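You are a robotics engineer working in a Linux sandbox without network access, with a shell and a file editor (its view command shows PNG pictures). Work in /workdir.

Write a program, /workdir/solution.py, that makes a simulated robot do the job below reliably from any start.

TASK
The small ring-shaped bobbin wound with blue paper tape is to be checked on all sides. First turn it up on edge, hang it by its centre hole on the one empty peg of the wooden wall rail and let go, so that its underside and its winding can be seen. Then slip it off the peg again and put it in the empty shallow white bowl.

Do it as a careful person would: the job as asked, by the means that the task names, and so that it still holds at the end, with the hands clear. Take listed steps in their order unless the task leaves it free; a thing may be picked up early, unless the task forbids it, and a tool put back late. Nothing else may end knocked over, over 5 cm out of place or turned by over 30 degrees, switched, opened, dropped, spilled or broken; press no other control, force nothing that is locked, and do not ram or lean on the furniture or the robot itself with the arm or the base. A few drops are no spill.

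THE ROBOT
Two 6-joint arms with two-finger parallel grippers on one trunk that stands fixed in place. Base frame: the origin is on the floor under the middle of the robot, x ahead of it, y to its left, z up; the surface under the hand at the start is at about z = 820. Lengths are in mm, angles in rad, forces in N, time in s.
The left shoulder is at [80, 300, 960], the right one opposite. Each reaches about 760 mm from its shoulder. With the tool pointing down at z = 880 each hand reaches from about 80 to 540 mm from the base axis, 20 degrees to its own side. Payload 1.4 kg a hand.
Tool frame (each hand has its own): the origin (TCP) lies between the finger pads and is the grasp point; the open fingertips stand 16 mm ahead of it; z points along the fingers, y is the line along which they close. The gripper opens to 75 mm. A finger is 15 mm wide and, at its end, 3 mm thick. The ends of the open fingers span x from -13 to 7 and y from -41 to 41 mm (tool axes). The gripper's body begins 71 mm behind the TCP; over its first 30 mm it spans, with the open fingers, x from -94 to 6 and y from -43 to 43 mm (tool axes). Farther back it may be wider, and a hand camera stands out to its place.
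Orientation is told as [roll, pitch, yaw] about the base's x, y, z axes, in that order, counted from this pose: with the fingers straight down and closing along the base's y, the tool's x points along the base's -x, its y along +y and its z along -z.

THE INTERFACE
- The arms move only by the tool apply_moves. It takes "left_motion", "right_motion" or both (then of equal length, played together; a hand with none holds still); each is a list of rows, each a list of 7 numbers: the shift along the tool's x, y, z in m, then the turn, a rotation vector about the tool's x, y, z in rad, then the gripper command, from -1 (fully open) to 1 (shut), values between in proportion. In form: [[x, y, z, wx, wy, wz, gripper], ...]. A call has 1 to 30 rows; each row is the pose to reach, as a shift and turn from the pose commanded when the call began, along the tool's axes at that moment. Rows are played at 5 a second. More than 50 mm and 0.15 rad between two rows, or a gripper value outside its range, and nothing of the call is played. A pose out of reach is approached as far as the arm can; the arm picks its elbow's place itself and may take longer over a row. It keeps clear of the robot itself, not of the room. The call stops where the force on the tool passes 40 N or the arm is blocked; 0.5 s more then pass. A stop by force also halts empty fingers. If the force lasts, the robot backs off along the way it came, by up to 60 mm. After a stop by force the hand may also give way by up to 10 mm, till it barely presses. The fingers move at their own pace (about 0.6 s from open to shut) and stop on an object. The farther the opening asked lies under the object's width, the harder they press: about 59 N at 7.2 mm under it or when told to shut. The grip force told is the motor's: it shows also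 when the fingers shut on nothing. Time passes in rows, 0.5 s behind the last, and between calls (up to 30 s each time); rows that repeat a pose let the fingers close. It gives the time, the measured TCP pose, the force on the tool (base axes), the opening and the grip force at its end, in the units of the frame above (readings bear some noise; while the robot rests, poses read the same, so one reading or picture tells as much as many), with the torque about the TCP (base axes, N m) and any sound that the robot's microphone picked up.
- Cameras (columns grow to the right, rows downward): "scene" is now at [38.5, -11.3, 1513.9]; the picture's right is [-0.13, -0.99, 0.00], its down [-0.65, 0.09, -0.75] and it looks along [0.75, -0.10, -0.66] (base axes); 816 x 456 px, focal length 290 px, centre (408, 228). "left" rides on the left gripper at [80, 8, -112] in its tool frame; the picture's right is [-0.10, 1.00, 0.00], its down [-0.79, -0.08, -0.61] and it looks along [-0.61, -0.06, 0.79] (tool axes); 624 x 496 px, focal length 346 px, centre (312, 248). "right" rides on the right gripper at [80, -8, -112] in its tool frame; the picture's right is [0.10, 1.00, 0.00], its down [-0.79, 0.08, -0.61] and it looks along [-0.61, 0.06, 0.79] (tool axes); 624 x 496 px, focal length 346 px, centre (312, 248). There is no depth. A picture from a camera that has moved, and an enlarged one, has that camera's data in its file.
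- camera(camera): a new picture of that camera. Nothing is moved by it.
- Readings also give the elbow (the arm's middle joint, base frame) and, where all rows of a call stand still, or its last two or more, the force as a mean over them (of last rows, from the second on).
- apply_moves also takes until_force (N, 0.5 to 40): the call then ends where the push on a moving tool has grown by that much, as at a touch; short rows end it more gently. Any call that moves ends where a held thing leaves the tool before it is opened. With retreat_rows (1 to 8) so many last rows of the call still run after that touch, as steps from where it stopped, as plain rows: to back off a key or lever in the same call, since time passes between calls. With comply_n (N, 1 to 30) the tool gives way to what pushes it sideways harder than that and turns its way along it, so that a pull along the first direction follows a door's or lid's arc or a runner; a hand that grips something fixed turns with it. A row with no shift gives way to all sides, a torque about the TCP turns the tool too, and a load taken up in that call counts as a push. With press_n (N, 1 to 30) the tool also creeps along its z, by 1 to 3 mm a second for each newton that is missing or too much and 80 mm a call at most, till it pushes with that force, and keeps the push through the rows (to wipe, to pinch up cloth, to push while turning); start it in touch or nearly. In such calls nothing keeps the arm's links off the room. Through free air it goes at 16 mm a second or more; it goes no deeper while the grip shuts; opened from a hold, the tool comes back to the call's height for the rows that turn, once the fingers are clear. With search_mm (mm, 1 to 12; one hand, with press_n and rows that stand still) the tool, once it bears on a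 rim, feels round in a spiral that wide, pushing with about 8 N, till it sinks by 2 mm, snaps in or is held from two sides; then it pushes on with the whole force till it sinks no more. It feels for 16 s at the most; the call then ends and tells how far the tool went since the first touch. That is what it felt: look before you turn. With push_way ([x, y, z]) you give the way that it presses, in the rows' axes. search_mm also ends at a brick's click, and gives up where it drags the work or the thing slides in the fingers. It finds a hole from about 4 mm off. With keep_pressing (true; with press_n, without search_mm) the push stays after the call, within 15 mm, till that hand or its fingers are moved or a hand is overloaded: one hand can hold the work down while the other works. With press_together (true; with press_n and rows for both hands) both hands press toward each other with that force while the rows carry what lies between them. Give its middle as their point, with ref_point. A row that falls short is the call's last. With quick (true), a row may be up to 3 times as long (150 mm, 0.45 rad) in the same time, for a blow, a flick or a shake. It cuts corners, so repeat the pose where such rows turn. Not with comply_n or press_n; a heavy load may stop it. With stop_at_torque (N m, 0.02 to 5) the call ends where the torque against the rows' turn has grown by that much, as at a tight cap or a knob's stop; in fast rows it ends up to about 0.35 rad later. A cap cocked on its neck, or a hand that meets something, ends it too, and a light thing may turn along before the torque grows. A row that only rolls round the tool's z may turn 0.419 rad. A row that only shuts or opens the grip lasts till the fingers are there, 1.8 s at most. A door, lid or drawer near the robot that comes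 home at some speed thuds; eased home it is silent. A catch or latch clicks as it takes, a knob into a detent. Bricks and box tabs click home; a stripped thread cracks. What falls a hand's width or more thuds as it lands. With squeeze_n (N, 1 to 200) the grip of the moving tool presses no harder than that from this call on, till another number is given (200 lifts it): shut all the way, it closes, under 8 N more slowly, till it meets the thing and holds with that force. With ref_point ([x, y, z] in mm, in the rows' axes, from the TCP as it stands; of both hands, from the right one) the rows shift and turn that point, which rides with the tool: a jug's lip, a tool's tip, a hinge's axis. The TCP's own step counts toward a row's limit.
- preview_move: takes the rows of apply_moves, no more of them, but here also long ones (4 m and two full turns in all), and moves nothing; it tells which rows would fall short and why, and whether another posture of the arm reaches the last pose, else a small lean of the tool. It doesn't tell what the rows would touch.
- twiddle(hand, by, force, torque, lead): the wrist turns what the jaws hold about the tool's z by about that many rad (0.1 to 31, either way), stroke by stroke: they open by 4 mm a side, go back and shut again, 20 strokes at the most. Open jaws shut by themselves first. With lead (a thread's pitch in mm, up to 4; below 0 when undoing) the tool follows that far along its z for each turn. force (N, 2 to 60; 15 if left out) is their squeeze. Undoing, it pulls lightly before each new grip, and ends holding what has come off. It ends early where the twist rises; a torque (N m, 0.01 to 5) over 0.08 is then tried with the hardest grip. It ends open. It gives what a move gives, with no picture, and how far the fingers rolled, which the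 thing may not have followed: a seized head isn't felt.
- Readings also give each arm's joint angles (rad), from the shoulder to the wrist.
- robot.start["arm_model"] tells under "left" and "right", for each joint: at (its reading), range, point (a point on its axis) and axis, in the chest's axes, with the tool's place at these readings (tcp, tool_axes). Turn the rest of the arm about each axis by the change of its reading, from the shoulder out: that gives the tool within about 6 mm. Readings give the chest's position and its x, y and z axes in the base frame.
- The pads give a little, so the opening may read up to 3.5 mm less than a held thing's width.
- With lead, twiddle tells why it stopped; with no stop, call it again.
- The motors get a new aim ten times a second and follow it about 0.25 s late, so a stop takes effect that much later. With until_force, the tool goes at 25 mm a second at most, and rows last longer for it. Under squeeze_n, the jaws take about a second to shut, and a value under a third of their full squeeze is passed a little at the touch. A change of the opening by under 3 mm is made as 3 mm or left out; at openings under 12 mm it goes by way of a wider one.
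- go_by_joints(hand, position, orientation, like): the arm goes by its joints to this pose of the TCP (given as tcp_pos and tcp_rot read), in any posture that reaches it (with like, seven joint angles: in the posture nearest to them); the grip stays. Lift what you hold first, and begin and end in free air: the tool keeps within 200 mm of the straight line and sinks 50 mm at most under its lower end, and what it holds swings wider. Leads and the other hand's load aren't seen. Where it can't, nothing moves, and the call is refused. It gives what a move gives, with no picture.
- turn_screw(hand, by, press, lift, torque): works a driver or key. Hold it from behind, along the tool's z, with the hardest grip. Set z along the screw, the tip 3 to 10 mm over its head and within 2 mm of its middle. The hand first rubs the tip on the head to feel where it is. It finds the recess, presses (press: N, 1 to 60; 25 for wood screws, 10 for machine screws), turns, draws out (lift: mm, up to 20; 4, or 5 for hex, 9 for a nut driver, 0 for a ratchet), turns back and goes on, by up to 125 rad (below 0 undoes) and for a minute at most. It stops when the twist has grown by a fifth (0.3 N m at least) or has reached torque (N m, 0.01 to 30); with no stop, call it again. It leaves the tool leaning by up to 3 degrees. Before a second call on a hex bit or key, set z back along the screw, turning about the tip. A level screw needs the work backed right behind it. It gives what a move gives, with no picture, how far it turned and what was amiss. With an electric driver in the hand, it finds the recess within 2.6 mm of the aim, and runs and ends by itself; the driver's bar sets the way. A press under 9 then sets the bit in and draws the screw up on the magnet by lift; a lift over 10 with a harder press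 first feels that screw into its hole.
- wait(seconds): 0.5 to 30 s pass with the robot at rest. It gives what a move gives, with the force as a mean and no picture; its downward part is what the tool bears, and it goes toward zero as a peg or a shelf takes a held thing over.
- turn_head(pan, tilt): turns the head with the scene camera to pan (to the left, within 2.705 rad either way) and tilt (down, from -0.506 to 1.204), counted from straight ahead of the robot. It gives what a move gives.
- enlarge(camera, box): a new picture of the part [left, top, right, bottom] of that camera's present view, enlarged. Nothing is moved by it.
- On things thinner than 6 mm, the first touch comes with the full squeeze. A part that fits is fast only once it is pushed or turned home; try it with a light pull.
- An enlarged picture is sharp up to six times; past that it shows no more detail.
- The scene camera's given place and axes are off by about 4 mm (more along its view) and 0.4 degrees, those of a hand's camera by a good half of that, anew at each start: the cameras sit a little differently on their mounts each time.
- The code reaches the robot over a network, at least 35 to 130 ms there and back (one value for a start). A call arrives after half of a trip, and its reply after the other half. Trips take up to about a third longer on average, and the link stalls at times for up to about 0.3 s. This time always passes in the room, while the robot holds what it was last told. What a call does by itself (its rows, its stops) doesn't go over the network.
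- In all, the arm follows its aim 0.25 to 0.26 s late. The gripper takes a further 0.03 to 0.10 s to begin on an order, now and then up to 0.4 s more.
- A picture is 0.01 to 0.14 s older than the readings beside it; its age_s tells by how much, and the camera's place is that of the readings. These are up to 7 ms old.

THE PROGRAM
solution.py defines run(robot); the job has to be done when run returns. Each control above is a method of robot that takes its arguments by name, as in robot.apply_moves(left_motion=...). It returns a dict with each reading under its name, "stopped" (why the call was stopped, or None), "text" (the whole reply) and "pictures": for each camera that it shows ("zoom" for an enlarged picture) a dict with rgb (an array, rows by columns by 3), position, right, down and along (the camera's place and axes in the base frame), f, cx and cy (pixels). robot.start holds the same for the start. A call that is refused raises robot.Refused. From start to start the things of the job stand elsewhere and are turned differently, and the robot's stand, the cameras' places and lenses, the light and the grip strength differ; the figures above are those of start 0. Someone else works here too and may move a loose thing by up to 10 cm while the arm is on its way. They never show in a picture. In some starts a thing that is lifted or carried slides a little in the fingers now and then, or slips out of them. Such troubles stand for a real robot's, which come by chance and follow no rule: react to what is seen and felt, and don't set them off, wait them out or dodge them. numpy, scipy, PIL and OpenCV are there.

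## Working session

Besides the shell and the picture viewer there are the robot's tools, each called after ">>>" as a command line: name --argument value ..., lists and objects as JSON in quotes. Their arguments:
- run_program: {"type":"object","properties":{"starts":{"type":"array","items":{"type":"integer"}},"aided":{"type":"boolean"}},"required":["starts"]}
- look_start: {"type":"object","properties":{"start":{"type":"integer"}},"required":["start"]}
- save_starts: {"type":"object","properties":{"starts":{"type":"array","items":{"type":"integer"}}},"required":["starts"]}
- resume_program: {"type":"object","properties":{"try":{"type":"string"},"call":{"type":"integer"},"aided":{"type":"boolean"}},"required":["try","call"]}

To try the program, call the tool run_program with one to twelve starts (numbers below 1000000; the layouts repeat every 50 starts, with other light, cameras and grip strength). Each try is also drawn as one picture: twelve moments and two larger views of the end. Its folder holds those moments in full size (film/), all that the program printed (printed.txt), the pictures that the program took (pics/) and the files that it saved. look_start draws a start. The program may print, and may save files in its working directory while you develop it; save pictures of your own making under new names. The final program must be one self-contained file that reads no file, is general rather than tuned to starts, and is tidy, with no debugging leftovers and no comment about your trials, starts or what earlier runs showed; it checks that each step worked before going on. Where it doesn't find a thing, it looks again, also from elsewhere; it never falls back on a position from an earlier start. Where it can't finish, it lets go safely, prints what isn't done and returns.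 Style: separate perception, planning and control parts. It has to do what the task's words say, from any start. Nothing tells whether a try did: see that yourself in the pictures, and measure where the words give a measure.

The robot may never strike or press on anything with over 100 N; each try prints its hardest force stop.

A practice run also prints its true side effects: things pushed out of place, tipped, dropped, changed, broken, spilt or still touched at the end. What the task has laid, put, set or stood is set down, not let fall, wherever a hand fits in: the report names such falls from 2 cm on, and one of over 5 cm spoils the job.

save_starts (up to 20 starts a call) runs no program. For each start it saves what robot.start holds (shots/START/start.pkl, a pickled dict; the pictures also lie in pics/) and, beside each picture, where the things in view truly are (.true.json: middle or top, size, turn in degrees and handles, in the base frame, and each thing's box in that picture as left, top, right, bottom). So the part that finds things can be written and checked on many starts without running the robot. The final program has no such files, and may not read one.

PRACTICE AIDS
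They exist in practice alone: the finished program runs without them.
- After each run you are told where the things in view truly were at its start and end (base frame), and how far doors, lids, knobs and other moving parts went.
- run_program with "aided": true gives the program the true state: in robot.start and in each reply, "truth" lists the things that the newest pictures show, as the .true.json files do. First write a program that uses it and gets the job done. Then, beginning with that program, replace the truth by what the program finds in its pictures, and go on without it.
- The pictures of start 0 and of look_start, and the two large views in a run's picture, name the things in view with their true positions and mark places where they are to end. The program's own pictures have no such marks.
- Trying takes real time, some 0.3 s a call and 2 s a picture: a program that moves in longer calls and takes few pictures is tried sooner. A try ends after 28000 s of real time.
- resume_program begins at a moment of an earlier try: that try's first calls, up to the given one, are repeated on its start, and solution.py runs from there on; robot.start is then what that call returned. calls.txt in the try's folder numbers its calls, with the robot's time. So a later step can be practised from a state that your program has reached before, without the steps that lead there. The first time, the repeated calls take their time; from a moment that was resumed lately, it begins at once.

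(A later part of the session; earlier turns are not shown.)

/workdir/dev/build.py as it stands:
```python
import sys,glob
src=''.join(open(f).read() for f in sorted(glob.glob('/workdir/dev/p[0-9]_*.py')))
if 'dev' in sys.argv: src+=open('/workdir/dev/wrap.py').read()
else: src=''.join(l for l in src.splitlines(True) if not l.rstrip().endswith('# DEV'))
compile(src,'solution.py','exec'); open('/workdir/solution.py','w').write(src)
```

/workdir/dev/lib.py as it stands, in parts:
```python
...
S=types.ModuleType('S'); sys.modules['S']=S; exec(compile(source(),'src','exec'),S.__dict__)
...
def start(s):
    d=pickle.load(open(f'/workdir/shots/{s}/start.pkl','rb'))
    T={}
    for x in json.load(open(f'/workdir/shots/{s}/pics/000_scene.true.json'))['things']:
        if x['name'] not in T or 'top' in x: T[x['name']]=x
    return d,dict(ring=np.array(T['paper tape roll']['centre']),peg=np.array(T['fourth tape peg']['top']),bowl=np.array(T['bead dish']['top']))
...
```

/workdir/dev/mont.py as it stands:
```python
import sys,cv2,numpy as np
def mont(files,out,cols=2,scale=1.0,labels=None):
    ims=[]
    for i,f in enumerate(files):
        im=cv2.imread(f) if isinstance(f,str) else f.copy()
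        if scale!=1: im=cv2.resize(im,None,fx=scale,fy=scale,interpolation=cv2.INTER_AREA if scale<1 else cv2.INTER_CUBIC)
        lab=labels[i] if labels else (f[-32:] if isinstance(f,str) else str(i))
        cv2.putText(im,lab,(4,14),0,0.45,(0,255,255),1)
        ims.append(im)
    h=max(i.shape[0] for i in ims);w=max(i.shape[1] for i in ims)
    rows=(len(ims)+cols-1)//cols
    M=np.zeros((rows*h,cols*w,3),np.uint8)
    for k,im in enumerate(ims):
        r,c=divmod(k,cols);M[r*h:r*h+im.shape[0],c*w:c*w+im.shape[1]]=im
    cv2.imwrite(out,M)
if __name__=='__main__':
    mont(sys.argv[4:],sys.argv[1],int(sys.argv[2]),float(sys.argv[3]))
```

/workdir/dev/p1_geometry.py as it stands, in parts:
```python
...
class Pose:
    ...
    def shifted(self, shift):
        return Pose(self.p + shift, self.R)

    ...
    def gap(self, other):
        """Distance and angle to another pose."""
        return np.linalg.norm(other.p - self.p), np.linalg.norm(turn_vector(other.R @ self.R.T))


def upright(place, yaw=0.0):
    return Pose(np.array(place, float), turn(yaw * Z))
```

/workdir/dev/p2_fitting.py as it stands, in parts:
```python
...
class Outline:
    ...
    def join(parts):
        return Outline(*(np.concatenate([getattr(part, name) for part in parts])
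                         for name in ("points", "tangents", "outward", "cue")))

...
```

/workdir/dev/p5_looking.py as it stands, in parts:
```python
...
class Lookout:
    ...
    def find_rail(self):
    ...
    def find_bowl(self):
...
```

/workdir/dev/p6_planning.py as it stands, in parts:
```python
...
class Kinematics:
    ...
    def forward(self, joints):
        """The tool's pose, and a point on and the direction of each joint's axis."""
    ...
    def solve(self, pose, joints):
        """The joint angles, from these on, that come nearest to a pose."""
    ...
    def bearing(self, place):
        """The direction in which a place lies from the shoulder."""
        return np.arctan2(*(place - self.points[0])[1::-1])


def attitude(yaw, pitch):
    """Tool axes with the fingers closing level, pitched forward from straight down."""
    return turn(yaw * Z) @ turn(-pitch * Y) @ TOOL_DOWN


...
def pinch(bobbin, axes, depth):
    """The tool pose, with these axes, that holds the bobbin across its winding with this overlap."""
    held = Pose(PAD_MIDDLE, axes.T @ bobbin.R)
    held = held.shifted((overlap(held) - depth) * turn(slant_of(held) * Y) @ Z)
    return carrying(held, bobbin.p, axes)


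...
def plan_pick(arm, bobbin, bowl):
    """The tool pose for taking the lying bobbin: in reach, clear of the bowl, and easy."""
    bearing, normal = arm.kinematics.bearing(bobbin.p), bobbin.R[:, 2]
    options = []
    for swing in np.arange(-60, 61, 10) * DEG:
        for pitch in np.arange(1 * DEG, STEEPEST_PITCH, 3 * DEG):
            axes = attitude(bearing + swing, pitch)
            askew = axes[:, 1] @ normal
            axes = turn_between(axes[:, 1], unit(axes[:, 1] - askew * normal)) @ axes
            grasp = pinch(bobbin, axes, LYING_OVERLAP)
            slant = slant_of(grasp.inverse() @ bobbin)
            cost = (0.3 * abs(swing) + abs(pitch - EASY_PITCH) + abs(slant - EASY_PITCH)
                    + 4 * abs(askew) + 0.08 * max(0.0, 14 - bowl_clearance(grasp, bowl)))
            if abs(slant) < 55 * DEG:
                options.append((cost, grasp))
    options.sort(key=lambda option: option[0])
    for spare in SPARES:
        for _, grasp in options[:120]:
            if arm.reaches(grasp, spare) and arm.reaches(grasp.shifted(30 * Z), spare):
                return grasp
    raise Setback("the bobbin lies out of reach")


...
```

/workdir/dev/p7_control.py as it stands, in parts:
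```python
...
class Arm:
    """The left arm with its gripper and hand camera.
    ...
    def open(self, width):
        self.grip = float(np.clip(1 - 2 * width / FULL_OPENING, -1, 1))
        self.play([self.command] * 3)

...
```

```bash
cd /workdir/dev; cat p8_job.py wrap.py; cat t_plan.py lib.py
```

```text
# ======================================================================================
# The job
# ======================================================================================

MOST_STEPS = 40
MOST_SETBACKS = 8
CRUISE_HEIGHT = TOP_HEIGHT + 120
# Places in the peg's frame: of the bobbin's middle on its way along the peg, and of the tool.
BEFORE_TIP = PEG_TIP + [-22, 0, -1]
OVER_BEND = PEG_BEND + [-2, 0, 4]
ALONG_PEG = np.array([BEFORE_TIP - 20 * X, [HANG_DEPTH - 8, 0, -HANG_DROP]])
STAND_OFF = PEG_TIP + [-65, 0, -35]


class Job:
    """The steps of the job, each checked by the cameras before the next begins."""

    def __init__(self, robot):
        self.arm = Arm(robot)
        self.eyes = Lookout(Head(robot), self.arm)
        self.taken_from = None     # the tool's pose when it last took the lying bobbin
        self.on_peg = False        # whether the peg may be through the bobbin
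        self.has_hung = False
        self.was_set_down = False

    def advance(self):
        """Do the next step from the state that things are in, and tell whether the job is done."""
        if self.eyes.rail is None:
            self.eyes.find_rail()
        if self.arm.gripping and self.has_hung:
            self.put_in_bowl()
        elif self.arm.gripping:
            self.hang()
        elif self.on_peg:
            self.take_off(self.check_hanging())
        else:
            self.eyes.find_bowl()
            bobbin = self.eyes.find_bobbin()
            if self.was_set_down and lies_in(bobbin, self.eyes.bowl):
                return True
            self.pick_up(bobbin)
        return False

    def pick_up(self, bobbin):
        """Take the bobbin from where it lies, and lift it."""
        arm, eyes = self.arm, self.eyes
        grasp = plan_pick(arm, bobbin, eyes.bowl)
        self.travel(plan_hover(arm, grasp.shifted(75 * Z)))
        arm.calibrate()
        sunk = lies_in(bobbin, eyes.bowl)
        arm.open(BOWL_OPENING if sunk else GRASP_OPENING)
        bobbin = eyes.see_lying(bobbin, 2.5)
        rise = (45 if sunk else 30) * Z
        for _ in range(4):
            grasp = plan_pick(arm, bobbin, eyes.bowl)
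            if level_distance(grasp.p, arm.pose.p) > 40:
                arm.move(plan_hover(arm, grasp.shifted(75 * Z)))
            arm.move(grasp.shifted(rise), within=3)
            bobbin = eyes.see_lying(bobbin)
            grasp = pinch(bobbin, grasp.R, LYING_OVERLAP)
            if level_distance(grasp.p, arm.pose.p) < 6:
                break
        else:
            raise Setback("the hand did not settle over the bobbin")
        for _ in range(3):
            arm.move(grasp, FINE_STEP, within=1.5)
            if not sunk:
                bobbin = eyes.see_lying(bobbin)
                grasp = pinch(bobbin, grasp.R, LYING_OVERLAP)
            off = grasp.gap(arm.pose)[0]
            print("pick off", grasp.p - arm.pose.p, round(pitch_of(grasp.R) / DEG))  # DEV
            if not 2 < off < 10:
                break
        if off > 4:
            raise Setback("the bobbin is not between the fingers")
        self.taken_from = arm.pose
        self.take(bobbin)
        arm.move(arm.pose.shifted(rise), FINE_STEP)
        eyes.see_held()
        print()  # DEV
        if overlap(eyes.held) < LEAST_OVERLAP:
            self.put_back()
            raise Setback("the bobbin slid in the fingers")

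    def hang(self):
        """Turn the held bobbin up on edge, thread it on the peg and let go."""
        arm, eyes = self.arm, self.eyes
        self.face_peg()
        eyes.see_held_at_peg(3.0)
        axes = plan_at_peg(arm, eyes.peg, slant_of(eyes.held), ALONG_PEG)
        self.bring_to(BEFORE_TIP, axes, 4.0)
        self.on_peg = True
        self.bring_to(OVER_BEND, axes, 5.0)
        self.bring_to([HANG_DEPTH, 0, -1], axes, 6.0)
        self.bring_to([HANG_DEPTH, 0, 2 - HANG_DROP], axes, 6.0)
        self.leave_peg()

    def check_hanging(self):
        """Stand off from the peg, and see whether the bobbin hangs there by itself."""
        self.face_peg()
        self.eyes.find_bowl()
        self.arm.rest(2.0)
        bobbin = self.eyes.see_hanging(2.0)
        if bobbin is None:
            self.on_peg = False
            raise Setback("the bobbin does not hang on the peg")
        self.has_hung = True
        return bobbin

    def take_off(self, bobbin):
        """Take the hanging bobbin and slip it off the peg."""
        arm, eyes = self.arm, self.eyes
        slant = pitch_of(plan_at_bowl(arm, eyes.bowl, EASY_PITCH))
        axes = plan_at_peg(arm, eyes.peg, slant, ALONG_PEG)
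        for back, tolerance in ((35, 4.0), (0, 2.5)):
            offset = eyes.peg.R @ [-back, 0, 0]
            for _ in range(4):
                arm.move(pinch(bobbin, axes, HANGING_OVERLAP).shifted(offset), FINE_STEP, within=2)
                bobbin = eyes.see_hanging()
                if bobbin is None:
                    raise Setback("the hanging bobbin was lost from sight")
                if pinch(bobbin, axes, HANGING_OVERLAP).shifted(offset).gap(arm.pose)[0] < tolerance:
                    break
            else:
                raise Setback("the hand did not settle at the hanging bobbin")
        self.take(bobbin)
        self.bring_to([eyes.held_at_peg[0], 0, 0], axes, 5.0)
        if overlap(eyes.held) < LEAST_OVERLAP:
            raise Setback("the bobbin slid in the fingers")
        self.bring_to(OVER_BEND, axes, 5.0)
        arm.move(carrying(eyes.held, eyes.peg.apply(BEFORE_TIP), axes), FINE_STEP)
        eyes.see_held()
        print()  # DEV
        self.on_peg = False

    def put_in_bowl(self):
        """Set the held bobbin down on the bowl's floor and let go."""
        arm, eyes = self.arm, self.eyes
        axes = plan_at_bowl(arm, eyes.bowl, slant_of(eyes.held))
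        self.travel(plan_hover(arm, standing_on(eyes.held, eyes.bowl.p + 35 * Z, axes)))
        eyes.see_bowl(*eyes.see_held(), 2.5)
        axes = plan_at_bowl(arm, eyes.bowl, slant_of(eyes.held))
        for height in (8.0, 1.0 - BOWL_DEPTH):
            for _ in range(3):
                arm.move(standing_on(eyes.held, eyes.bowl.p + height * Z, axes), FINE_STEP, within=2.5)
                eyes.see_bowl(*eyes.see_held(in_plain_view=height > 0))
                off = standing_on(eyes.held, eyes.bowl.p + height * Z, axes).gap(arm.pose)[0]
                print("bowl off", standing_on(eyes.held, eyes.bowl.p + height * Z, axes).p - arm.pose.p, round(pitch_of(axes) / DEG))  # DEV
                if off < 4:
                    break
            if off > 8:
                raise Setback("the bobbin did not get to its place at the bowl")
        arm.open(BOWL_OPENING)
        self.was_set_down = True
        self.stand_clear()

    def take(self, bobbin):
        """Shut the fingers on the bobbin between them."""
        self.eyes.held = self.arm.pose.inverse() @ bobbin
        self.was_set_down = False
        self.arm.shut()
        if not self.arm.gripping:
            raise Setback("the fingers did not shut on the bobbin")

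    def put_back(self):
        """Set the held bobbin down where it was taken from."""
        arm, there = self.arm, self.taken_from
        self.travel(plan_hover(arm, there.shifted(30 * Z)))
        arm.move(there.shifted(max(0.0, LYING_OVERLAP - overlap(self.eyes.held)) * Z), FINE_STEP)
        arm.open(BOWL_OPENING)

    def bring_to(self, place, axes, tolerance):
        """Move the held bobbin's middle to a place in the peg's frame, till it is seen there."""
        for _ in range(4):
            target = carrying(self.eyes.held, self.eyes.peg.apply(place), axes)
            self.arm.move(target, FINE_STEP, within=3)
            off = np.linalg.norm(self.eyes.see_held_at_peg() - place)
            if off < tolerance:
                return
            if off > 20:
                break
        raise Setback("the bobbin did not get to its place at the peg")

    def face_peg(self):
        """Go to where the hand camera has the peg in view."""
        peg = self.eyes.peg
        self.travel(Pose(peg.apply(STAND_OFF), plan_at_peg(self.arm, peg, 15 * DEG, [STAND_OFF])))

    def leave_peg(self):
        """Draw back along the peg. A held bobbin is let go first if the peg will carry it."""
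        arm, peg = self.arm, self.eyes.peg
        place = self.eyes.held_at_peg
        if not arm.gripping or (place[0] > PEG_BEND[0] and np.hypot(*place[1:]) < HOLE_RADIUS):
            arm.open(GRASP_OPENING)
        if place[0] > BEFORE_TIP[0] + 5:
            arm.move(arm.pose.shifted(peg.R @ [BEFORE_TIP[0] - place[0], 0, 0]), 2 * FINE_STEP)
        self.on_peg = not arm.gripping

    def travel(self, target):
        """Go to a pose in free air, high over the things on the furniture."""
        arm = self.arm
        if level_distance(target.p, arm.pose.p) > 60:
            if arm.pose.p[2] < TOP_HEIGHT + BOWL_HEIGHT:
                arm.move(arm.pose.shifted(40 * Z), 2 * FINE_STEP)
            for end in (arm.pose, target):
                if end.p[2] < CRUISE_HEIGHT - 10:
                    arm.move(plan_hover(arm, end.shifted((CRUISE_HEIGHT - end.p[2]) * Z)))
        arm.move(target)

    def stand_clear(self):
        """Take the hand up and ahead of its shoulder, out of the head camera's way."""
        shoulder = self.arm.kinematics.points[0]
        place = np.array([shoulder[0] + 340, shoulder[1] + 20, CRUISE_HEIGHT + 40])
        self.travel(Pose(place, attitude(0.0, 35 * DEG)))

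    def recover(self):
        """After a setback, get the hand into free air and look anew for what it is to go to."""
        if self.on_peg:
            self.leave_peg()
            return
        if not self.arm.gripping:
            self.arm.open(GRASP_OPENING)
        self.stand_clear()
        if self.arm.gripping:
            self.eyes.find_bowl() if self.has_hung else self.eyes.find_rail()

    def give_up(self):
        """Leave the bobbin where it is safe, and take the hand away."""
        if self.on_peg:
            self.leave_peg()
        if self.arm.gripping:
            self.put_back()
        self.stand_clear()


def run(robot):
    job = Job(robot)
    setbacks, upset = 0, False
    for _ in range(MOST_STEPS):
        try:
            if upset:
                job.recover()
            upset = False
            if job.advance():
                print("Done: the bobbin has hung on the peg and now lies in the bowl.")
                return
        except (Setback, robot.Refused) as trouble:
            print(f"Setback: {trouble}.")
            setbacks, upset = setbacks + 1, True
            if setbacks == MOST_SETBACKS:
                break
    try:
        job.give_up()
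    except (Setback, robot.Refused) as trouble:
        print(f"Not done: the hand is not clear, as {trouble}.")
    if not job.has_hung:
        print("Not done: the bobbin has not hung on the peg.")
    print("Not done: the bobbin was not seen to lie in the bowl.")

import json as _json, time as _time
np.set_printoptions(precision=1,suppress=True,linewidth=200)
_run=run
class _Log:
    def __init__(s,r): s.r=r; s.start=r.start; s.Refused=r.Refused; s.n=0; s.f=open('log.jsonl','w')
    def __getattr__(s,name):
        def call(**k):
            r=getattr(s.r,name)(**k); s.n+=1
            tr=[t for t in r.get('truth',[]) if 'centre' in t and (('tape roll' in t['name'] and not (t['centre'][2]==1104 and t.get('yaw')==-90 and t['centre'][1]>400)) or 'bead dish' in t['name'])]
            s.f.write(_json.dumps(dict(n=s.n,name=name,args=k,r={a:b for a,b in r.items() if a.startswith('left') or a=='clock'},stopped=r['stopped'],truth=tr,text=r['text'][:200]),default=lambda o:o.tolist())+'\n'); s.f.flush()
            if r['stopped']: print('   STOP',s.n,r['stopped'])
            if name=='camera' and k['camera']=='left': print(f'[{s.n}]',*[('dish ' if 'dish' in t['name'] else '')+'%d,%d,%d/%d'%(*t['centre'],t.get('tilt',0)) for t in tr],end=' ')
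            return r
        return call
def run(robot):
    import contextlib,traceback
    t=_time.time()
    with open('dev.txt','w') as f, contextlib.redirect_stdout(f):
        try: _run(_Log(robot))
        except Exception: traceback.print_exc(file=f)
    L=open('dev.txt').read().splitlines()
    for l in L:
        for key in ('Setback','Not done','Done','STOP','Error'):
            if key in l: print(l[l.index(key):][:150]); break
    print('real',round(_time.time()-t),'cpu',round(_time.process_time()))
from lib import *
import time
class R:
    def __init__(s,d): s.start=d
for s in range(40):
    d,T=start(s);arm=S.Arm(R(d));t=time.time()
    bowl=S.upright(T['bowl']+[0,0,36]);b=S.upright(T['ring']);peg=S.upright(T['peg']+[35,0,-4])
    g=S.plan_pick(arm,b,bowl);ax=g.R;p=S.pitch_of(ax)
    yaw=np.arctan2(-ax[0,1],ax[1,1])-arm.kinematics.bearing(b.p)
    pb=S.pitch_of(S.plan_at_bowl(arm,bowl,S.EASY_PITCH))
    D=lambda a:round(S.pitch_of(a)/S.DEG)
    print(s,'pick',D(ax),'sw',round(yaw/S.DEG),'clr',round(S.bowl_clearance(g,bowl)),'peg',D(S.plan_at_peg(arm,peg,.26,[S.STAND_OFF])),D(S.plan_at_peg(arm,peg,p,S.ALONG_PEG)),D(S.plan_at_peg(arm,peg,pb,S.ALONG_PEG)),'bowl',round(pb/S.DEG),round(time.time()-t,1),end=' | ' if s%2==0 else '\n')
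import glob,json,os,pickle,sys,types
import numpy as np, cv2
np.set_printoptions(precision=2,suppress=True,linewidth=200)
def source(): return ''.join(open(f).read() for f in sorted(glob.glob('/workdir/dev/p[0-9]_*.py')))
S=types.ModuleType('S'); sys.modules['S']=S; exec(compile(source(),'src','exec'),S.__dict__)
def pic(path):
    path=path.replace('.png','')
    p=json.load(open(path+'.json')); p['rgb']=cv2.imread(path+'.png')[...,::-1]; return S.View(p)
def start(s):
    d=pickle.load(open(f'/workdir/shots/{s}/start.pkl','rb'))
    T={}
    for x in json.load(open(f'/workdir/shots/{s}/pics/000_scene.true.json'))['things']:
        if x['name'] not in T or 'top' in x: T[x['name']]=x
    return d,dict(ring=np.array(T['paper tape roll']['centre']),peg=np.array(T['fourth tape peg']['top']),bowl=np.array(T['bead dish']['top']))
def tool(r): return S.Pose(np.array(r['left_tcp_pos']),S.Rotation.from_euler('xyz',r['left_tcp_rot']).as_matrix()@S.TOOL_DOWN)
def draw(view,items,k=1,hidden=None,crop=None):
    im=cv2.resize(view.rgb[...,::-1].astype(np.uint8),None,fx=k,fy=k,interpolation=cv2.INTER_CUBIC)
    if hidden is not None:
        m=cv2.resize(hidden.astype(np.uint8),None,fx=k,fy=k,interpolation=cv2.INTER_NEAREST); cv2.drawContours(im,cv2.findContours(m,cv2.RETR_LIST,cv2.CHAIN_APPROX_NONE)[0],-1,(255,128,0),1)
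    allp=[]
    for shape,pose in items:
        _,px,n,c=S.trace(view,shape,pose,hidden)
        if not len(px): continue
        off,st=S.nearest_edges(view,px,n,c,2); allp.append(px)
        for p,o,s in zip(px,off,st):
            cv2.circle(im,tuple(np.rint(((p+.5)*k-.5)*8).astype(int)),8,(0,255,0) if s>.5 and abs(o)<1.5 else (0,0,255),-1,shift=3)
    if crop and allp:
        px=np.vstack(allp); lo=np.maximum(px.min(0)-crop,0)*k; hi=(px.max(0)+crop)*k
        im=np.ascontiguousarray(im[int(lo[1]):int(hi[1]),int(lo[0]):int(hi[0])])
    return im
from mont import mont
```

```bash
cd /workdir/dev; cat > t33.py <<'E'
from lib import *
class R:
    def __init__(s,d): s.start=d
for s in (33,30,36):
    d,T=start(s);arm=S.Arm(R(d));b=S.upright(T['ring']);K=arm.kinematics
    print(s,T, K.span)
    for sw in (-20,-10,0,10):
        row=[]
        for p in range(25,62,3):
            ax=S.attitude(K.bearing(b.p)+sw*S.DEG,p*S.DEG);g=S.pinch(b,ax,S.LYING_OVERLAP)
            o=[]
            for gg in (g,g.shifted(30*S.Z)):
                j=K.solve(gg,K.home);t,pts,_=K.forward(j)
                o.append('%d'%(K.span-np.linalg.norm(pts[3]-pts[1])) if t.gap(gg)[0]<1 else 'x')
            row.append('%d:%s'%(p,'/'.join(o)))
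        print(sw,*row)
    print(K.limits, K.home)
E
python3 t33.py
```

```text
33 {'ring': array([685., 155., 827.]), 'peg': array([ 800.,  345., 1119.]), 'bowl': array([524., -11., 827.])} 516.2904553152159
-20 25:x/x 28:x/x 31:x/x 34:x/x 37:x/x 40:7/1 43:18/12 46:30/24 49:41/35 52:51/46 55:61/57 58:71/67 61:80/76
-10 25:x/x 28:x/x 31:x/x 34:x/x 37:0/x 40:13/7 43:25/19 46:37/31 49:48/43 52:59/54 55:69/65 58:79/76 61:89/85
0 25:x/x 28:x/x 31:x/x 34:x/x 37:2/x 40:15/9 43:27/21 46:39/33 49:51/45 52:62/57 55:72/68 58:82/78 61:92/88
10 25:x/x 28:x/x 31:x/x 34:x/x 37:0/x 40:13/7 43:25/19 46:37/31 49:48/43 52:59/54 55:69/65 58:79/76 61:89/85
[[-2.58 -1.54  0.03 -1.54  0.03 -2.06]
 [ 3.02  2.06  3.05  1.54  3.11  2.06]] [ 0.    0.47  1.63  1.04  1.58 -0.  ]
30 {'ring': array([528.,  57., 827.]), 'peg': array([ 750.,  345., 1119.]), 'bowl': array([502., -55., 827.])} 516.3263806510246
-20 25:57/49 28:70/61 31:82/74 34:94/86 37:106/98 40:118/110 43:130/122 46:141/134 49:153/146 52:163/157 55:174/168 58:184/178 61:193/188
-10 25:61/52 28:73/65 31:86/78 34:99/91 37:112/104 40:125/117 43:137/129 46:149/142 49:161/154 52:172/165 55:183/177 58:193/188 61:202/198
0 25:62/53 28:75/66 31:88/80 34:101/93 37:114/106 40:127/119 43:139/132 46:151/144 49:163/156 52:175/168 55:186/180 58:196/191 61:205/201
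10 25:61/52 28:73/65 31:86/78 34:99/91 37:112/104 40:125/117 43:137/129 46:149/142 49:161/154 52:172/165 55:183/177 58:193/188 61:202/198
[[-2.58 -1.54  0.03 -1.54  0.03 -2.06]
 [ 3.02  2.06  3.05  1.54  3.11  2.06]] [ 0.    0.47  1.63  1.04  1.58 -0.01]
36 {'ring': array([252., 163., 827.]), 'peg': array([ 650.,  345., 1119.]), 'bowl': array([426.,   9., 827.])} 516.3321667786736
-20 25:325/305 28:336/316 31:347/326 34:358/337 37:370/348 40:381/359 43:392/370 46:404/381 49:415/392 52:427/403 55:x/415 58:x/426 61:x/x
-10 25:328/308 28:340/320 31:352/331 34:364/343 37:376/354 40:389/366 43:401/378 46:414/390 49:426/402 52:x/414 55:x/426 58:x/x 61:x/x
0 25:329/309 28:341/321 31:353/333 34:366/344 37:379/356 40:391/368 43:404/380 46:417/393 49:430/405 52:x/417 55:x/430 58:x/x 61:x/x
10 25:328/308 28:340/320 31:352/331 34:364/343 37:376/354 40:389/366 43:401/378 46:413/390 49:426/402 52:x/414 55:x/426 58:x/x 61:x/x
[[-2.58 -1.54  0.03 -1.54  0.03 -2.06]
 [ 3.02  2.06  3.05  1.54  3.11  2.06]] [ 0.01  0.47  1.63  1.05  1.56 -0.  ]
```

```bash
cd /workdir/dev; sed -i 's/in options\[:120\]:/in options:/' p6_planning.py; python3 - <<'E'
import re
s=open('p8_job.py').read()
s=s.replace("""        if self.arm.gripping:
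            self.eyes.find_bowl() if self.has_hung else self.eyes.find_rail()
""","""        if self.arm.gripping and self.has_hung:
            self.eyes.find_bowl()
        elif self.arm.gripping:
            self.eyes.find_rail()
""")
open('p8_job.py','w').write(s)
E
python3 t_plan.py; python3 build.py dev
```

```text
0 pick 22 sw 0 clr 67 peg 105 112 118 bowl 39 0.2 | 1 pick 22 sw 0 clr 94 peg 105 112 123 bowl 33 0.1
2 pick 22 sw 0 clr 57 peg 105 112 112 bowl 22 0.0 | 3 pick 22 sw -10 clr 13 peg 105 112 112 bowl 22 0.0
4 pick 22 sw 0 clr 50 peg 105 112 113 bowl 23 0.0 | 5 pick 22 sw 0 clr 48 peg 105 112 112 bowl 22 0.0
6 pick 22 sw 0 clr 62 peg 105 112 112 bowl 22 0.0 | 7 pick 22 sw 0 clr 44 peg 105 112 112 bowl 22 0.0
8 pick 22 sw 0 clr 67 peg 105 112 112 bowl 22 0.0 | 9 pick 22 sw 0 clr 26 peg 105 112 112 bowl 22 0.0
10 pick 22 sw 0 clr 56 peg 105 112 125 bowl 35 0.1 | 11 pick 22 sw 0 clr 85 peg 105 112 115 bowl 25 0.1
12 pick 22 sw 0 clr 35 peg 105 112 112 bowl 22 0.0 | 13 pick 22 sw 0 clr 38 peg 105 112 125 bowl 43 0.2
14 pick 22 sw 0 clr 40 peg 105 112 112 bowl 22 0.0 | 15 pick 22 sw 0 clr 23 peg 105 112 117 bowl 27 0.1
16 pick 22 sw 0 clr 81 peg 105 112 125 bowl 37 0.1 | 17 pick 22 sw 0 clr 14 peg 105 112 112 bowl 22 0.0
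18 pick 22 sw 0 clr 77 peg 105 112 112 bowl 22 0.0 | 19 pick 22 sw 0 clr 40 peg 105 112 112 bowl 22 0.0
20 pick 22 sw 0 clr 25 peg 105 112 112 bowl 22 0.0 | 21 pick 22 sw 0 clr 99 peg 105 112 121 bowl 31 0.1
22 pick 22 sw 0 clr 60 peg 105 112 112 bowl 22 0.0 | 23 pick 22 sw 0 clr 36 peg 105 112 112 bowl 22 0.0
24 pick 22 sw 0 clr 47 peg 105 112 112 bowl 22 0.0 | 25 pick 22 sw 0 clr 52 peg 105 112 119 bowl 29 0.1
26 pick 22 sw 0 clr 34 peg 105 112 112 bowl 22 0.0 | 27 pick 22 sw 0 clr 29 peg 105 112 112 bowl 22 0.0
28 pick 22 sw 0 clr 81 peg 105 112 125 bowl 45 0.2 | 29 pick 22 sw 0 clr 49 peg 105 112 121 bowl 31 0.1
30 pick 22 sw -50 clr 17 peg 105 112 117 bowl 27 0.1 | 31 pick 22 sw 0 clr 51 peg 105 112 112 bowl 22 0.0
32 pick 22 sw 0 clr 28 peg 105 112 112 bowl 22 0.0 | 33 pick 43 sw 0 clr 97 peg 105 125 115 bowl 25 1.0
34 pick 22 sw 0 clr 57 peg 105 112 119 bowl 29 0.1 | 35 pick 22 sw 0 clr 38 peg 105 112 121 bowl 31 0.1
36 pick 22 sw 0 clr 125 peg 105 112 112 bowl 22 0.0 | 37 pick 22 sw 0 clr 23 peg 105 112 121 bowl 31 0.1
38 pick 22 sw 0 clr 92 peg 105 112 119 bowl 29 0.1 | 39 pick 22 sw 0 clr 37 peg 105 112 123 bowl 33 0.1
```

>>> run_program --starts '[0,1]' --aided true

```text
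start 0: the program ran to its end; ended at 103 s after 76 calls; force stops 0; side effects: none; picture: runs/010_start0/film.png
truly, at the start (base frame, mm): paper tape roll middle [435.0, 49.0, 827.0], turned -68.0 degrees; fourth tape peg top [700.0, 295.0, 1119.0], turned -90.0 degrees; bead dish top [509.0, -128.0, 827.0], turned -38.0 degrees; stirring stick middle [347.0, -295.0, 821.0], turned -6.0 degrees; paint cup middle [367.0, -220.0, 851.0], turned -90.0 degrees; yellow card leaf middle [315.0, 303.0, 764.0], turned to 158.0 degrees (shut 180.0, open 0.0); folded card middle [315.0, 300.0, 750.0], turned -95.0 degrees; cotton rag middle [443.0, -477.0, 821.0], its own corners [[336.0, -380.0, 821.0], [344.0, -578.0, 821.0], [543.0, -570.0, 821.0], [535.0, -373.0, 821.0]], 100% lying open; green card leaf middle [310.0, 428.0, 764.0], turned to 158.0 degrees (shut 180.0, open 0.0); folded card middle [310.0, 425.0, 750.0], turned -87.0 degrees; bead dish middle [509.0, -128.0, 842.0], turned -38.0 degrees; seal embosser ram middle [596.0, 275.0, 771.0], slid to 0.0 (shut 0.0, open 6.0); water jug middle [623.0, -339.0, 883.0], turned 70.0 degrees; seal embosser lever middle [641.0, 273.0, 819.0], turned to -0.0 degrees (shut 0.0, open 24.0); seal embosser middle [615.0, 274.0, 776.0], turned -93.0 degrees; top right craft chest drawer middle [442.0, -409.0, 661.0], slid to 0.0 (shut 0.0, open 343.0)
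truly, at the end (base frame, mm): paper tape roll middle [508.0, -127.0, 834.0], turned -82.0 degrees; fourth tape peg top [700.0, 295.0, 1119.0], turned -90.0 degrees; bead dish top [509.0, -128.0, 827.0], turned -38.0 degrees; stirring stick middle [347.0, -295.0, 821.0], turned -6.0 degrees; paint cup middle [367.0, -220.0, 851.0], turned -90.0 degrees; cotton rag middle [443.0, -477.0, 821.0], its own corners [[336.0, -380.0, 821.0], [344.0, -578.0, 821.0], [543.0, -570.0, 821.0], [535.0, -373.0, 821.0]], 100% lying open; bead dish middle [509.0, -128.0, 842.0], turned -38.0 degrees; yellow card leaf middle [315.0, 303.0, 764.0], turned to 158.0 degrees (shut 180.0, open 0.0); folded card middle [315.0, 300.0, 750.0], turned -95.0 degrees; water jug middle [623.0, -339.0, 883.0], turned 70.0 degrees; green card leaf middle [310.0, 428.0, 764.0], turned to 158.0 degrees (shut 180.0, open 0.0); top right craft chest drawer middle [442.0, -409.0, 661.0], slid to 0.0 (shut 0.0, open 343.0); folded card middle [310.0, 425.0, 750.0], turned -87.0 degrees; glue bottle middle [650.0, -180.0, 894.0], turned -82.0 degrees; seal embosser lever middle [641.0, 273.0, 819.0], turned to -0.0 degrees (shut 0.0, open 24.0); lid middle [650.0, -180.0, 963.0], turned -82.0 degrees
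truly, parts that move: yellow card leaf turns from 180 (shut) to 0 (open) degrees: 158 at the start, 158 to 158 on the way, 158 at the end; green card leaf turns from 180 (shut) to 0 (open) degrees: 158 at the start, 158 to 158 on the way, 158 at the end; seal embosser ram slides from 0 (shut) to 6 (open) mm: 0 at the start, 0 to 0 on the way, 0 at the end; seal embosser lever turns from 0 (shut) to 24 (open) degrees: -0 at the start, -0 to -0 on the way, -0 at the end; top right craft chest drawer slides from 0 (shut) to 343 (open) mm: 0 at the start, 0 to 0 on the way, 0 at the end; top left craft chest drawer slides from 0 (shut) to 343 (open) mm: 0 at the start, 0 to 0 on the way, 0 at the end; corner rounder lever turns from 0 (shut) to 24 (open) degrees: -0 at the start, -0 to -0 on the way, -0 at the end
Done: the bobbin has hung on the peg and now lies in the bowl.
real 129 cpu 19

start 1: the program ran to its end; ended at 105 s after 78 calls; force stops 0; side effects: none; picture: runs/010_start1/film.png
truly, at the start (base frame, mm): paper tape roll middle [443.0, 164.0, 827.0], turned -51.0 degrees; fourth tape peg top [800.0, 345.0, 1119.0], turned -90.0 degrees; bead dish top [546.0, -31.0, 827.0], turned 117.0 degrees; stirring stick middle [448.0, -245.0, 821.0], turned -6.0 degrees; yellow card leaf middle [415.0, 353.0, 764.0], turned to 158.0 degrees (shut 180.0, open 0.0); folded card middle [415.0, 350.0, 750.0], turned -95.0 degrees; paint cup middle [468.0, -170.0, 851.0], turned -90.0 degrees; card tag middle [260.0, 350.0, 750.0], turned -81.0 degrees; cotton rag middle [543.0, -427.0, 821.0], its own corners [[436.0, -330.0, 821.0], [444.0, -528.0, 821.0], [643.0, -520.0, 821.0], [635.0, -323.0, 821.0]], 100% lying open; green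 card leaf middle [410.0, 478.0, 764.0], turned to 158.0 degrees (shut 180.0, open 0.0); folded card middle [410.0, 475.0, 750.0], turned -87.0 degrees; card tag middle [270.0, 435.0, 750.0], turned -94.0 degrees; top right craft chest drawer middle [542.0, -359.0, 661.0], slid to 0.0 (shut 0.0, open 343.0); card tag middle [265.0, 515.0, 750.0], turned -84.0 degrees; bead dish middle [546.0, -31.0, 842.0], turned 117.0 degrees; ink pad lid middle [485.0, 585.0, 762.0], turned -78.0 degrees
truly, at the end (base frame, mm): paper tape roll middle [543.0, -30.0, 834.0], turned -71.0 degrees; fourth tape peg top [800.0, 345.0, 1119.0], turned -90.0 degrees; bead dish top [546.0, -31.0, 827.0], turned 117.0 degrees; stirring stick middle [448.0, -245.0, 821.0], turned -6.0 degrees; paint cup middle [468.0, -170.0, 851.0], turned -90.0 degrees; cotton rag middle [543.0, -427.0, 821.0], its own corners [[436.0, -330.0, 821.0], [444.0, -528.0, 821.0], [643.0, -520.0, 821.0], [635.0, -323.0, 821.0]], 100% lying open; yellow card leaf middle [415.0, 353.0, 764.0], turned to 158.0 degrees (shut 180.0, open 0.0); folded card middle [415.0, 350.0, 750.0], turned -95.0 degrees; green card leaf middle [410.0, 478.0, 764.0], turned to 158.0 degrees (shut 180.0, open 0.0); card tag middle [260.0, 350.0, 750.0], turned -81.0 degrees; top right craft chest drawer middle [542.0, -359.0, 661.0], slid to 0.0 (shut 0.0, open 343.0); folded card middle [410.0, 475.0, 750.0], turned -87.0 degrees; card tag middle [270.0, 435.0, 750.0], turned -94.0 degrees; bead dish middle [546.0, -31.0, 842.0], turned 117.0 degrees; water jug middle [723.0, -289.0, 883.0], turned 70.0 degrees; card tag middle [265.0, 515.0, 750.0], turned -84.0 degrees
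truly, parts that move: yellow card leaf turns from 180 (shut) to 0 (open) degrees: 158 at the start, 158 to 158 on the way, 158 at the end; green card leaf turns from 180 (shut) to 0 (open) degrees: 158 at the start, 158 to 158 on the way, 158 at the end; top right craft chest drawer slides from 0 (shut) to 343 (open) mm: 0 at the start, 0 to 0 on the way, 0 at the end; top left craft chest drawer slides from 0 (shut) to 343 (open) mm: 0 at the start, 0 to 0 on the way, 0 at the end; seal embosser ram slides from 0 (shut) to 6 (open) mm: 0 at the start, 0 to 0 on the way, 0 at the end; seal embosser lever turns from 0 (shut) to 24 (open) degrees: -0 at the start, -0 to -0 on the way, -0 at the end; corner rounder lever turns from 0 (shut) to 24 (open) degrees: -0 at the start, -0 to -0 on the way, -0 at the end
Done: the bobbin has hung on the peg and now lies in the bowl.
real 130 cpu 21
```

```bash
cd /workdir; cat runs/010_start0/dev.txt; echo ------; cat runs/010_start1/dev.txt
```

```text
head peg [ 695.3  298.6 1117.1]
head bowl [ 504.5 -125.3  866.4]
head bobbin [423.2  50.5 840.2] [-0. -0.  1.]
[13] 435,49,827/0 dish 509,-128,842/0 mount [ 0.5  0.4 -0. ] 0.99
[15] 435,49,827/0 dish 509,-128,842/0 lying [  4.8 -15.4   9.9] 0.98
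[17] 435,49,827/0 dish 509,-128,842/0 lying [ 0.1 -1.7  0. ] 0.95
[19] 435,49,827/0 dish 509,-128,842/0 lying [ 0.2 -0.8 -0.7] 0.95
pick off [ 0.2 -1.1 -1.4] 22
[22] 435,50,855/1 dish 509,-128,842/0 held [-3.5 -0.2 14.2] 22 12.0 41.0 
[25] 609,299,1074/83 dish 509,-128,842/0 held [-4.3 -0.2 15.5] 21 11.1 41.0 rail [-7.6 -3.3 19.4] [ 1.1 -0.5 -0.2] 0.9 184 at peg [-125.7    3.3  -38.7]
[28] 633,297,1118/89 dish 509,-128,842/0 held [-4.4 -0.2 15.6] 21 11.0 41.0 rail [-2.9 -2.5  0. ] [-0.2  0.2  0.2] 0.89 158 at peg [-100.7    2.3    5.1]
[32] 629,296,1120/90 dish 509,-128,842/0 held [-4.5 -0.2 15.7] 21 10.9 41.0 rail [-0.  -1.1 -0.2] [-0.  -0.1 -0.2] 0.87 157 at peg [-104.6    0.9    7.6]
[34] 661,293,1116/89 dish 509,-128,842/0 held [-4.5 -0.2 15.7] 21 10.9 41.0 rail [-0.2  2.2  0.6] [-0.   0.2  0.4] 0.89 150 at peg [-72.4  -1.7   3.6]
[36] 689,294,1112/89 dish 509,-128,842/0 held [-4.5 -0.2 15.8] 21 10.8 41.0 rail [-0.4 -0.1  0.6] [-0.2  0.5  0.2] 0.82 140 at peg [-43.9  -1.4  -0.8]
[38] 688,295,1103/89 dish 509,-128,842/0 held [-4.9 -0.2 16.3] 21 10.5 41.0 rail [-0.2  0.3  0. ] [ 0.2  0.3 -0.2] 0.82 150 at peg [-44.4  -0.2  -8.5]
head bowl [ 504.4 -125.3  866.6]
[46] 688,295,1103/90 dish 509,-128,842/0 rail [2.9 0.4 1.7] [ 0.1 -0.8 -0.2] 0.91 208 hanging [-47.7  -0.5 -12.2] [ 1. -0.  0.] 0.95
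[48] 688,295,1103/90 dish 509,-128,842/0 rail [-3.9 -0.5 -1. ] [-0.1  0.6  0.2] 0.84 159 hanging [-47.   -0.4 -12.6] [ 1. -0.  0.] 0.93
[50] 688,295,1103/90 dish 509,-128,842/0 rail [ 0.4 -0.2 -1. ] [ 0.1 -1.1 -0.3] 0.8 159 hanging [-47.6  -0.4 -11.9] [ 1. -0. -0.] 0.91
[54] 689,297,1114/91 dish 509,-128,842/0 held [-7.4 -0.2 12.2] 24 15.8 41.1 rail [-0.9 -0.4  1.2] [-0.  -0.4  0.2] 0.81 161 at peg [-44.9   1.7   1.9]
[56] 662,296,1116/92 dish 509,-128,842/0 held [-7.7 -0.3 12.6] 24 15.6 41.1 rail [-0.4 -2.4  0. ] [-0.3  1.1  0.1] 0.88 150 at peg [-71.2   1.7   3.1]
[58] 629,295,1120/91 dish 509,-128,842/0 held [-7.7 -0.3 12.5] 24 15.7 41.1 
[61] 508,-108,901/9 dish 509,-128,842/0 held [-6.9 -0.3 11.3] 24 16.3 41.1 bowl [ -2.  -17.5  12.3] [-0.6 -0.  -0.3] 0.85 136
[64] 506,-125,881/11 dish 509,-128,842/0 held [-6.8 -0.3 11.2] 24 16.5 41.1 bowl [ 0.1 -0.3  1.8] [-0.3 -0.3 -0. ] 0.83 130
bowl off [ 1.1 -0.9  3.6] 37
[66] 507,-127,843/12 dish 509,-128,842/0 bowl [ 0.5 -0.3 -1.5] [0.4 0.4 0. ] 0.72 97
bowl off [ 1.   0.1 -1.5] 37
head bowl [ 504.5 -125.3  866.4]
head bobbin [ 496.6 -122.7  845.9] [-0.  0.  1.]
Done: the bobbin has hung on the peg and now lies in the bowl.
------
head peg [ 796.3  347.3 1115.3]
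head bowl [540.4 -29.7 863.8]
head bobbin [431.  162.6 837.7] [-0. -0.  1.]
[13] 443,164,827/0 dish 546,-31,842/0 mount [ 0.   0.7 -0.6] 0.77
[15] 443,164,827/0 dish 546,-31,842/0 lying [ 3.6 -2.   0.2] 0.97
[17] 443,164,827/0 dish 546,-31,842/0 lying [ 1.   1.4 -0.4] 0.97
[19] 443,164,827/0 dish 546,-31,842/0 lying [ 0.1 -0.3 -0.4] 0.95
pick off [-0.  -1.1 -0.6] 22
[22] 444,166,857/1 dish 546,-31,842/0 held [-4.8 -0.  13.8] 22 12.9 41.0 
[25] 694,343,1092/82 dish 546,-31,842/0 held [-5.9 -0.2 15.4] 21 11.6 41.0 rail [6.7 1.3 3.5] [ 3.1 -0.5  0.5] 0.92 195 at peg [-138.9   -2.   -20.8]
[27] 730,348,1117/85 dish 546,-31,842/0 held [-4.2 -0.1 14.9] 24 12.0 40.6 rail [-0.2 -3.1  0.2] [ 0.1 -0.  -0.1] 0.89 161 at peg [-103.2    3.2    4.6]
[30] 730,344,1116/85 dish 546,-31,842/0 held [-4.2 -0.1 15. ] 24 12.0 40.6 rail [-0.1  0.2  0.9] [ 0.1 -0.3 -0.1] 0.88 162 at peg [-103.3   -1.1    3.8]
[33] 762,344,1117/85 dish 546,-31,842/0 held [-4.2 -0.1 15. ] 24 12.0 40.6 rail [-0.4  2.8 -0.5] [-0.1  0.2  0.3] 0.89 150 at peg [-71.4  -1.4   5.3]
[35] 788,346,1112/85 dish 546,-31,842/0 held [-4.3 -0.1 15.2] 25 11.9 40.6 rail [-0.2 -2.8  0.8] [-0.1  0.5 -0.1] 0.85 152 at peg [-45.2   0.8  -0.2]
[38] 787,346,1104/85 dish 546,-31,842/0 held [-4.6 -0.2 15.6] 24 11.6 40.6 rail [-0.   0.3 -0.1] [ 0.   0.2 -0.1] 0.84 152 at peg [-45.3   0.5  -7.5]
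head bowl [540.2 -29.7 863.9]
[46] 788,344,1103/90 dish 546,-31,842/0 rail [0.4 2.2 0.1] [ 0.1 -0.7  0. ] 0.9 206 hanging [-47.2  -0.7 -11.8] [ 1. -0.  0.] 0.94
[48] 788,344,1103/90 dish 546,-31,842/0 rail [-0.2 -2.4  0.5] [ 0.2  0.7 -0. ] 0.84 155 hanging [-46.5  -0.7 -11.9] [ 1. -0.  0.] 0.9
[51] 788,344,1103/90 dish 546,-31,842/0 rail [ 0.2  0.2 -0.7] [ 0.  -1.1 -0.1] 0.82 166 hanging [-47.2  -0.7 -11.4] [ 1. -0. -0.] 0.9
[54] 789,344,1113/91 dish 546,-31,842/0 held [-5.9 -0.2 12.2] 30 16.1 41.6 rail [ 0.3  0.1 -0.2] [-0.1 -0.9 -0.2] 0.82 154 at peg [-45.7  -1.3   1.4]
[58] 763,343,1115/92 dish 546,-31,842/0 held [-6.2 -0.1 12.5] 30 16.0 41.3 rail [-0.3  2.4 -0. ] [0.1 0.2 0.3] 0.87 142 at peg [-71.6  -1.9   4.4]
[60] 731,345,1114/91 dish 546,-31,842/0 held [-6.  -0.1 12.2] 30 16.1 41.3 
[63] 529,-25,910/1 dish 546,-31,842/0 held [-5.5 -0.1 11.4] 30 16.7 41.0 bowl [ 5.5 -0.   0.1] [-0.2  1.4  0.1] 0.83 140
[66] 543,-31,880/2 dish 546,-31,842/0 held [-5.3  0.  11.1] 30 16.8 41.0 bowl [1.  0.4 0.5] [0.3 0.1 0. ] 0.8 129
bowl off [1.8 1.  2.4] 33
[68] 543,-30,837/1 dish 546,-31,842/0 bowl [-0.   0.2 -1.1] [-0.  -0.2  0. ] 0.77 101
bowl off [ 1.4  0.5 -1.7] 33
head bowl [540.5 -29.7 863.6]
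head bobbin [528.7 -28.1 846.4] [ 0. -0. -1.]
Done: the bobbin has hung on the peg and now lies in the bowl.
```

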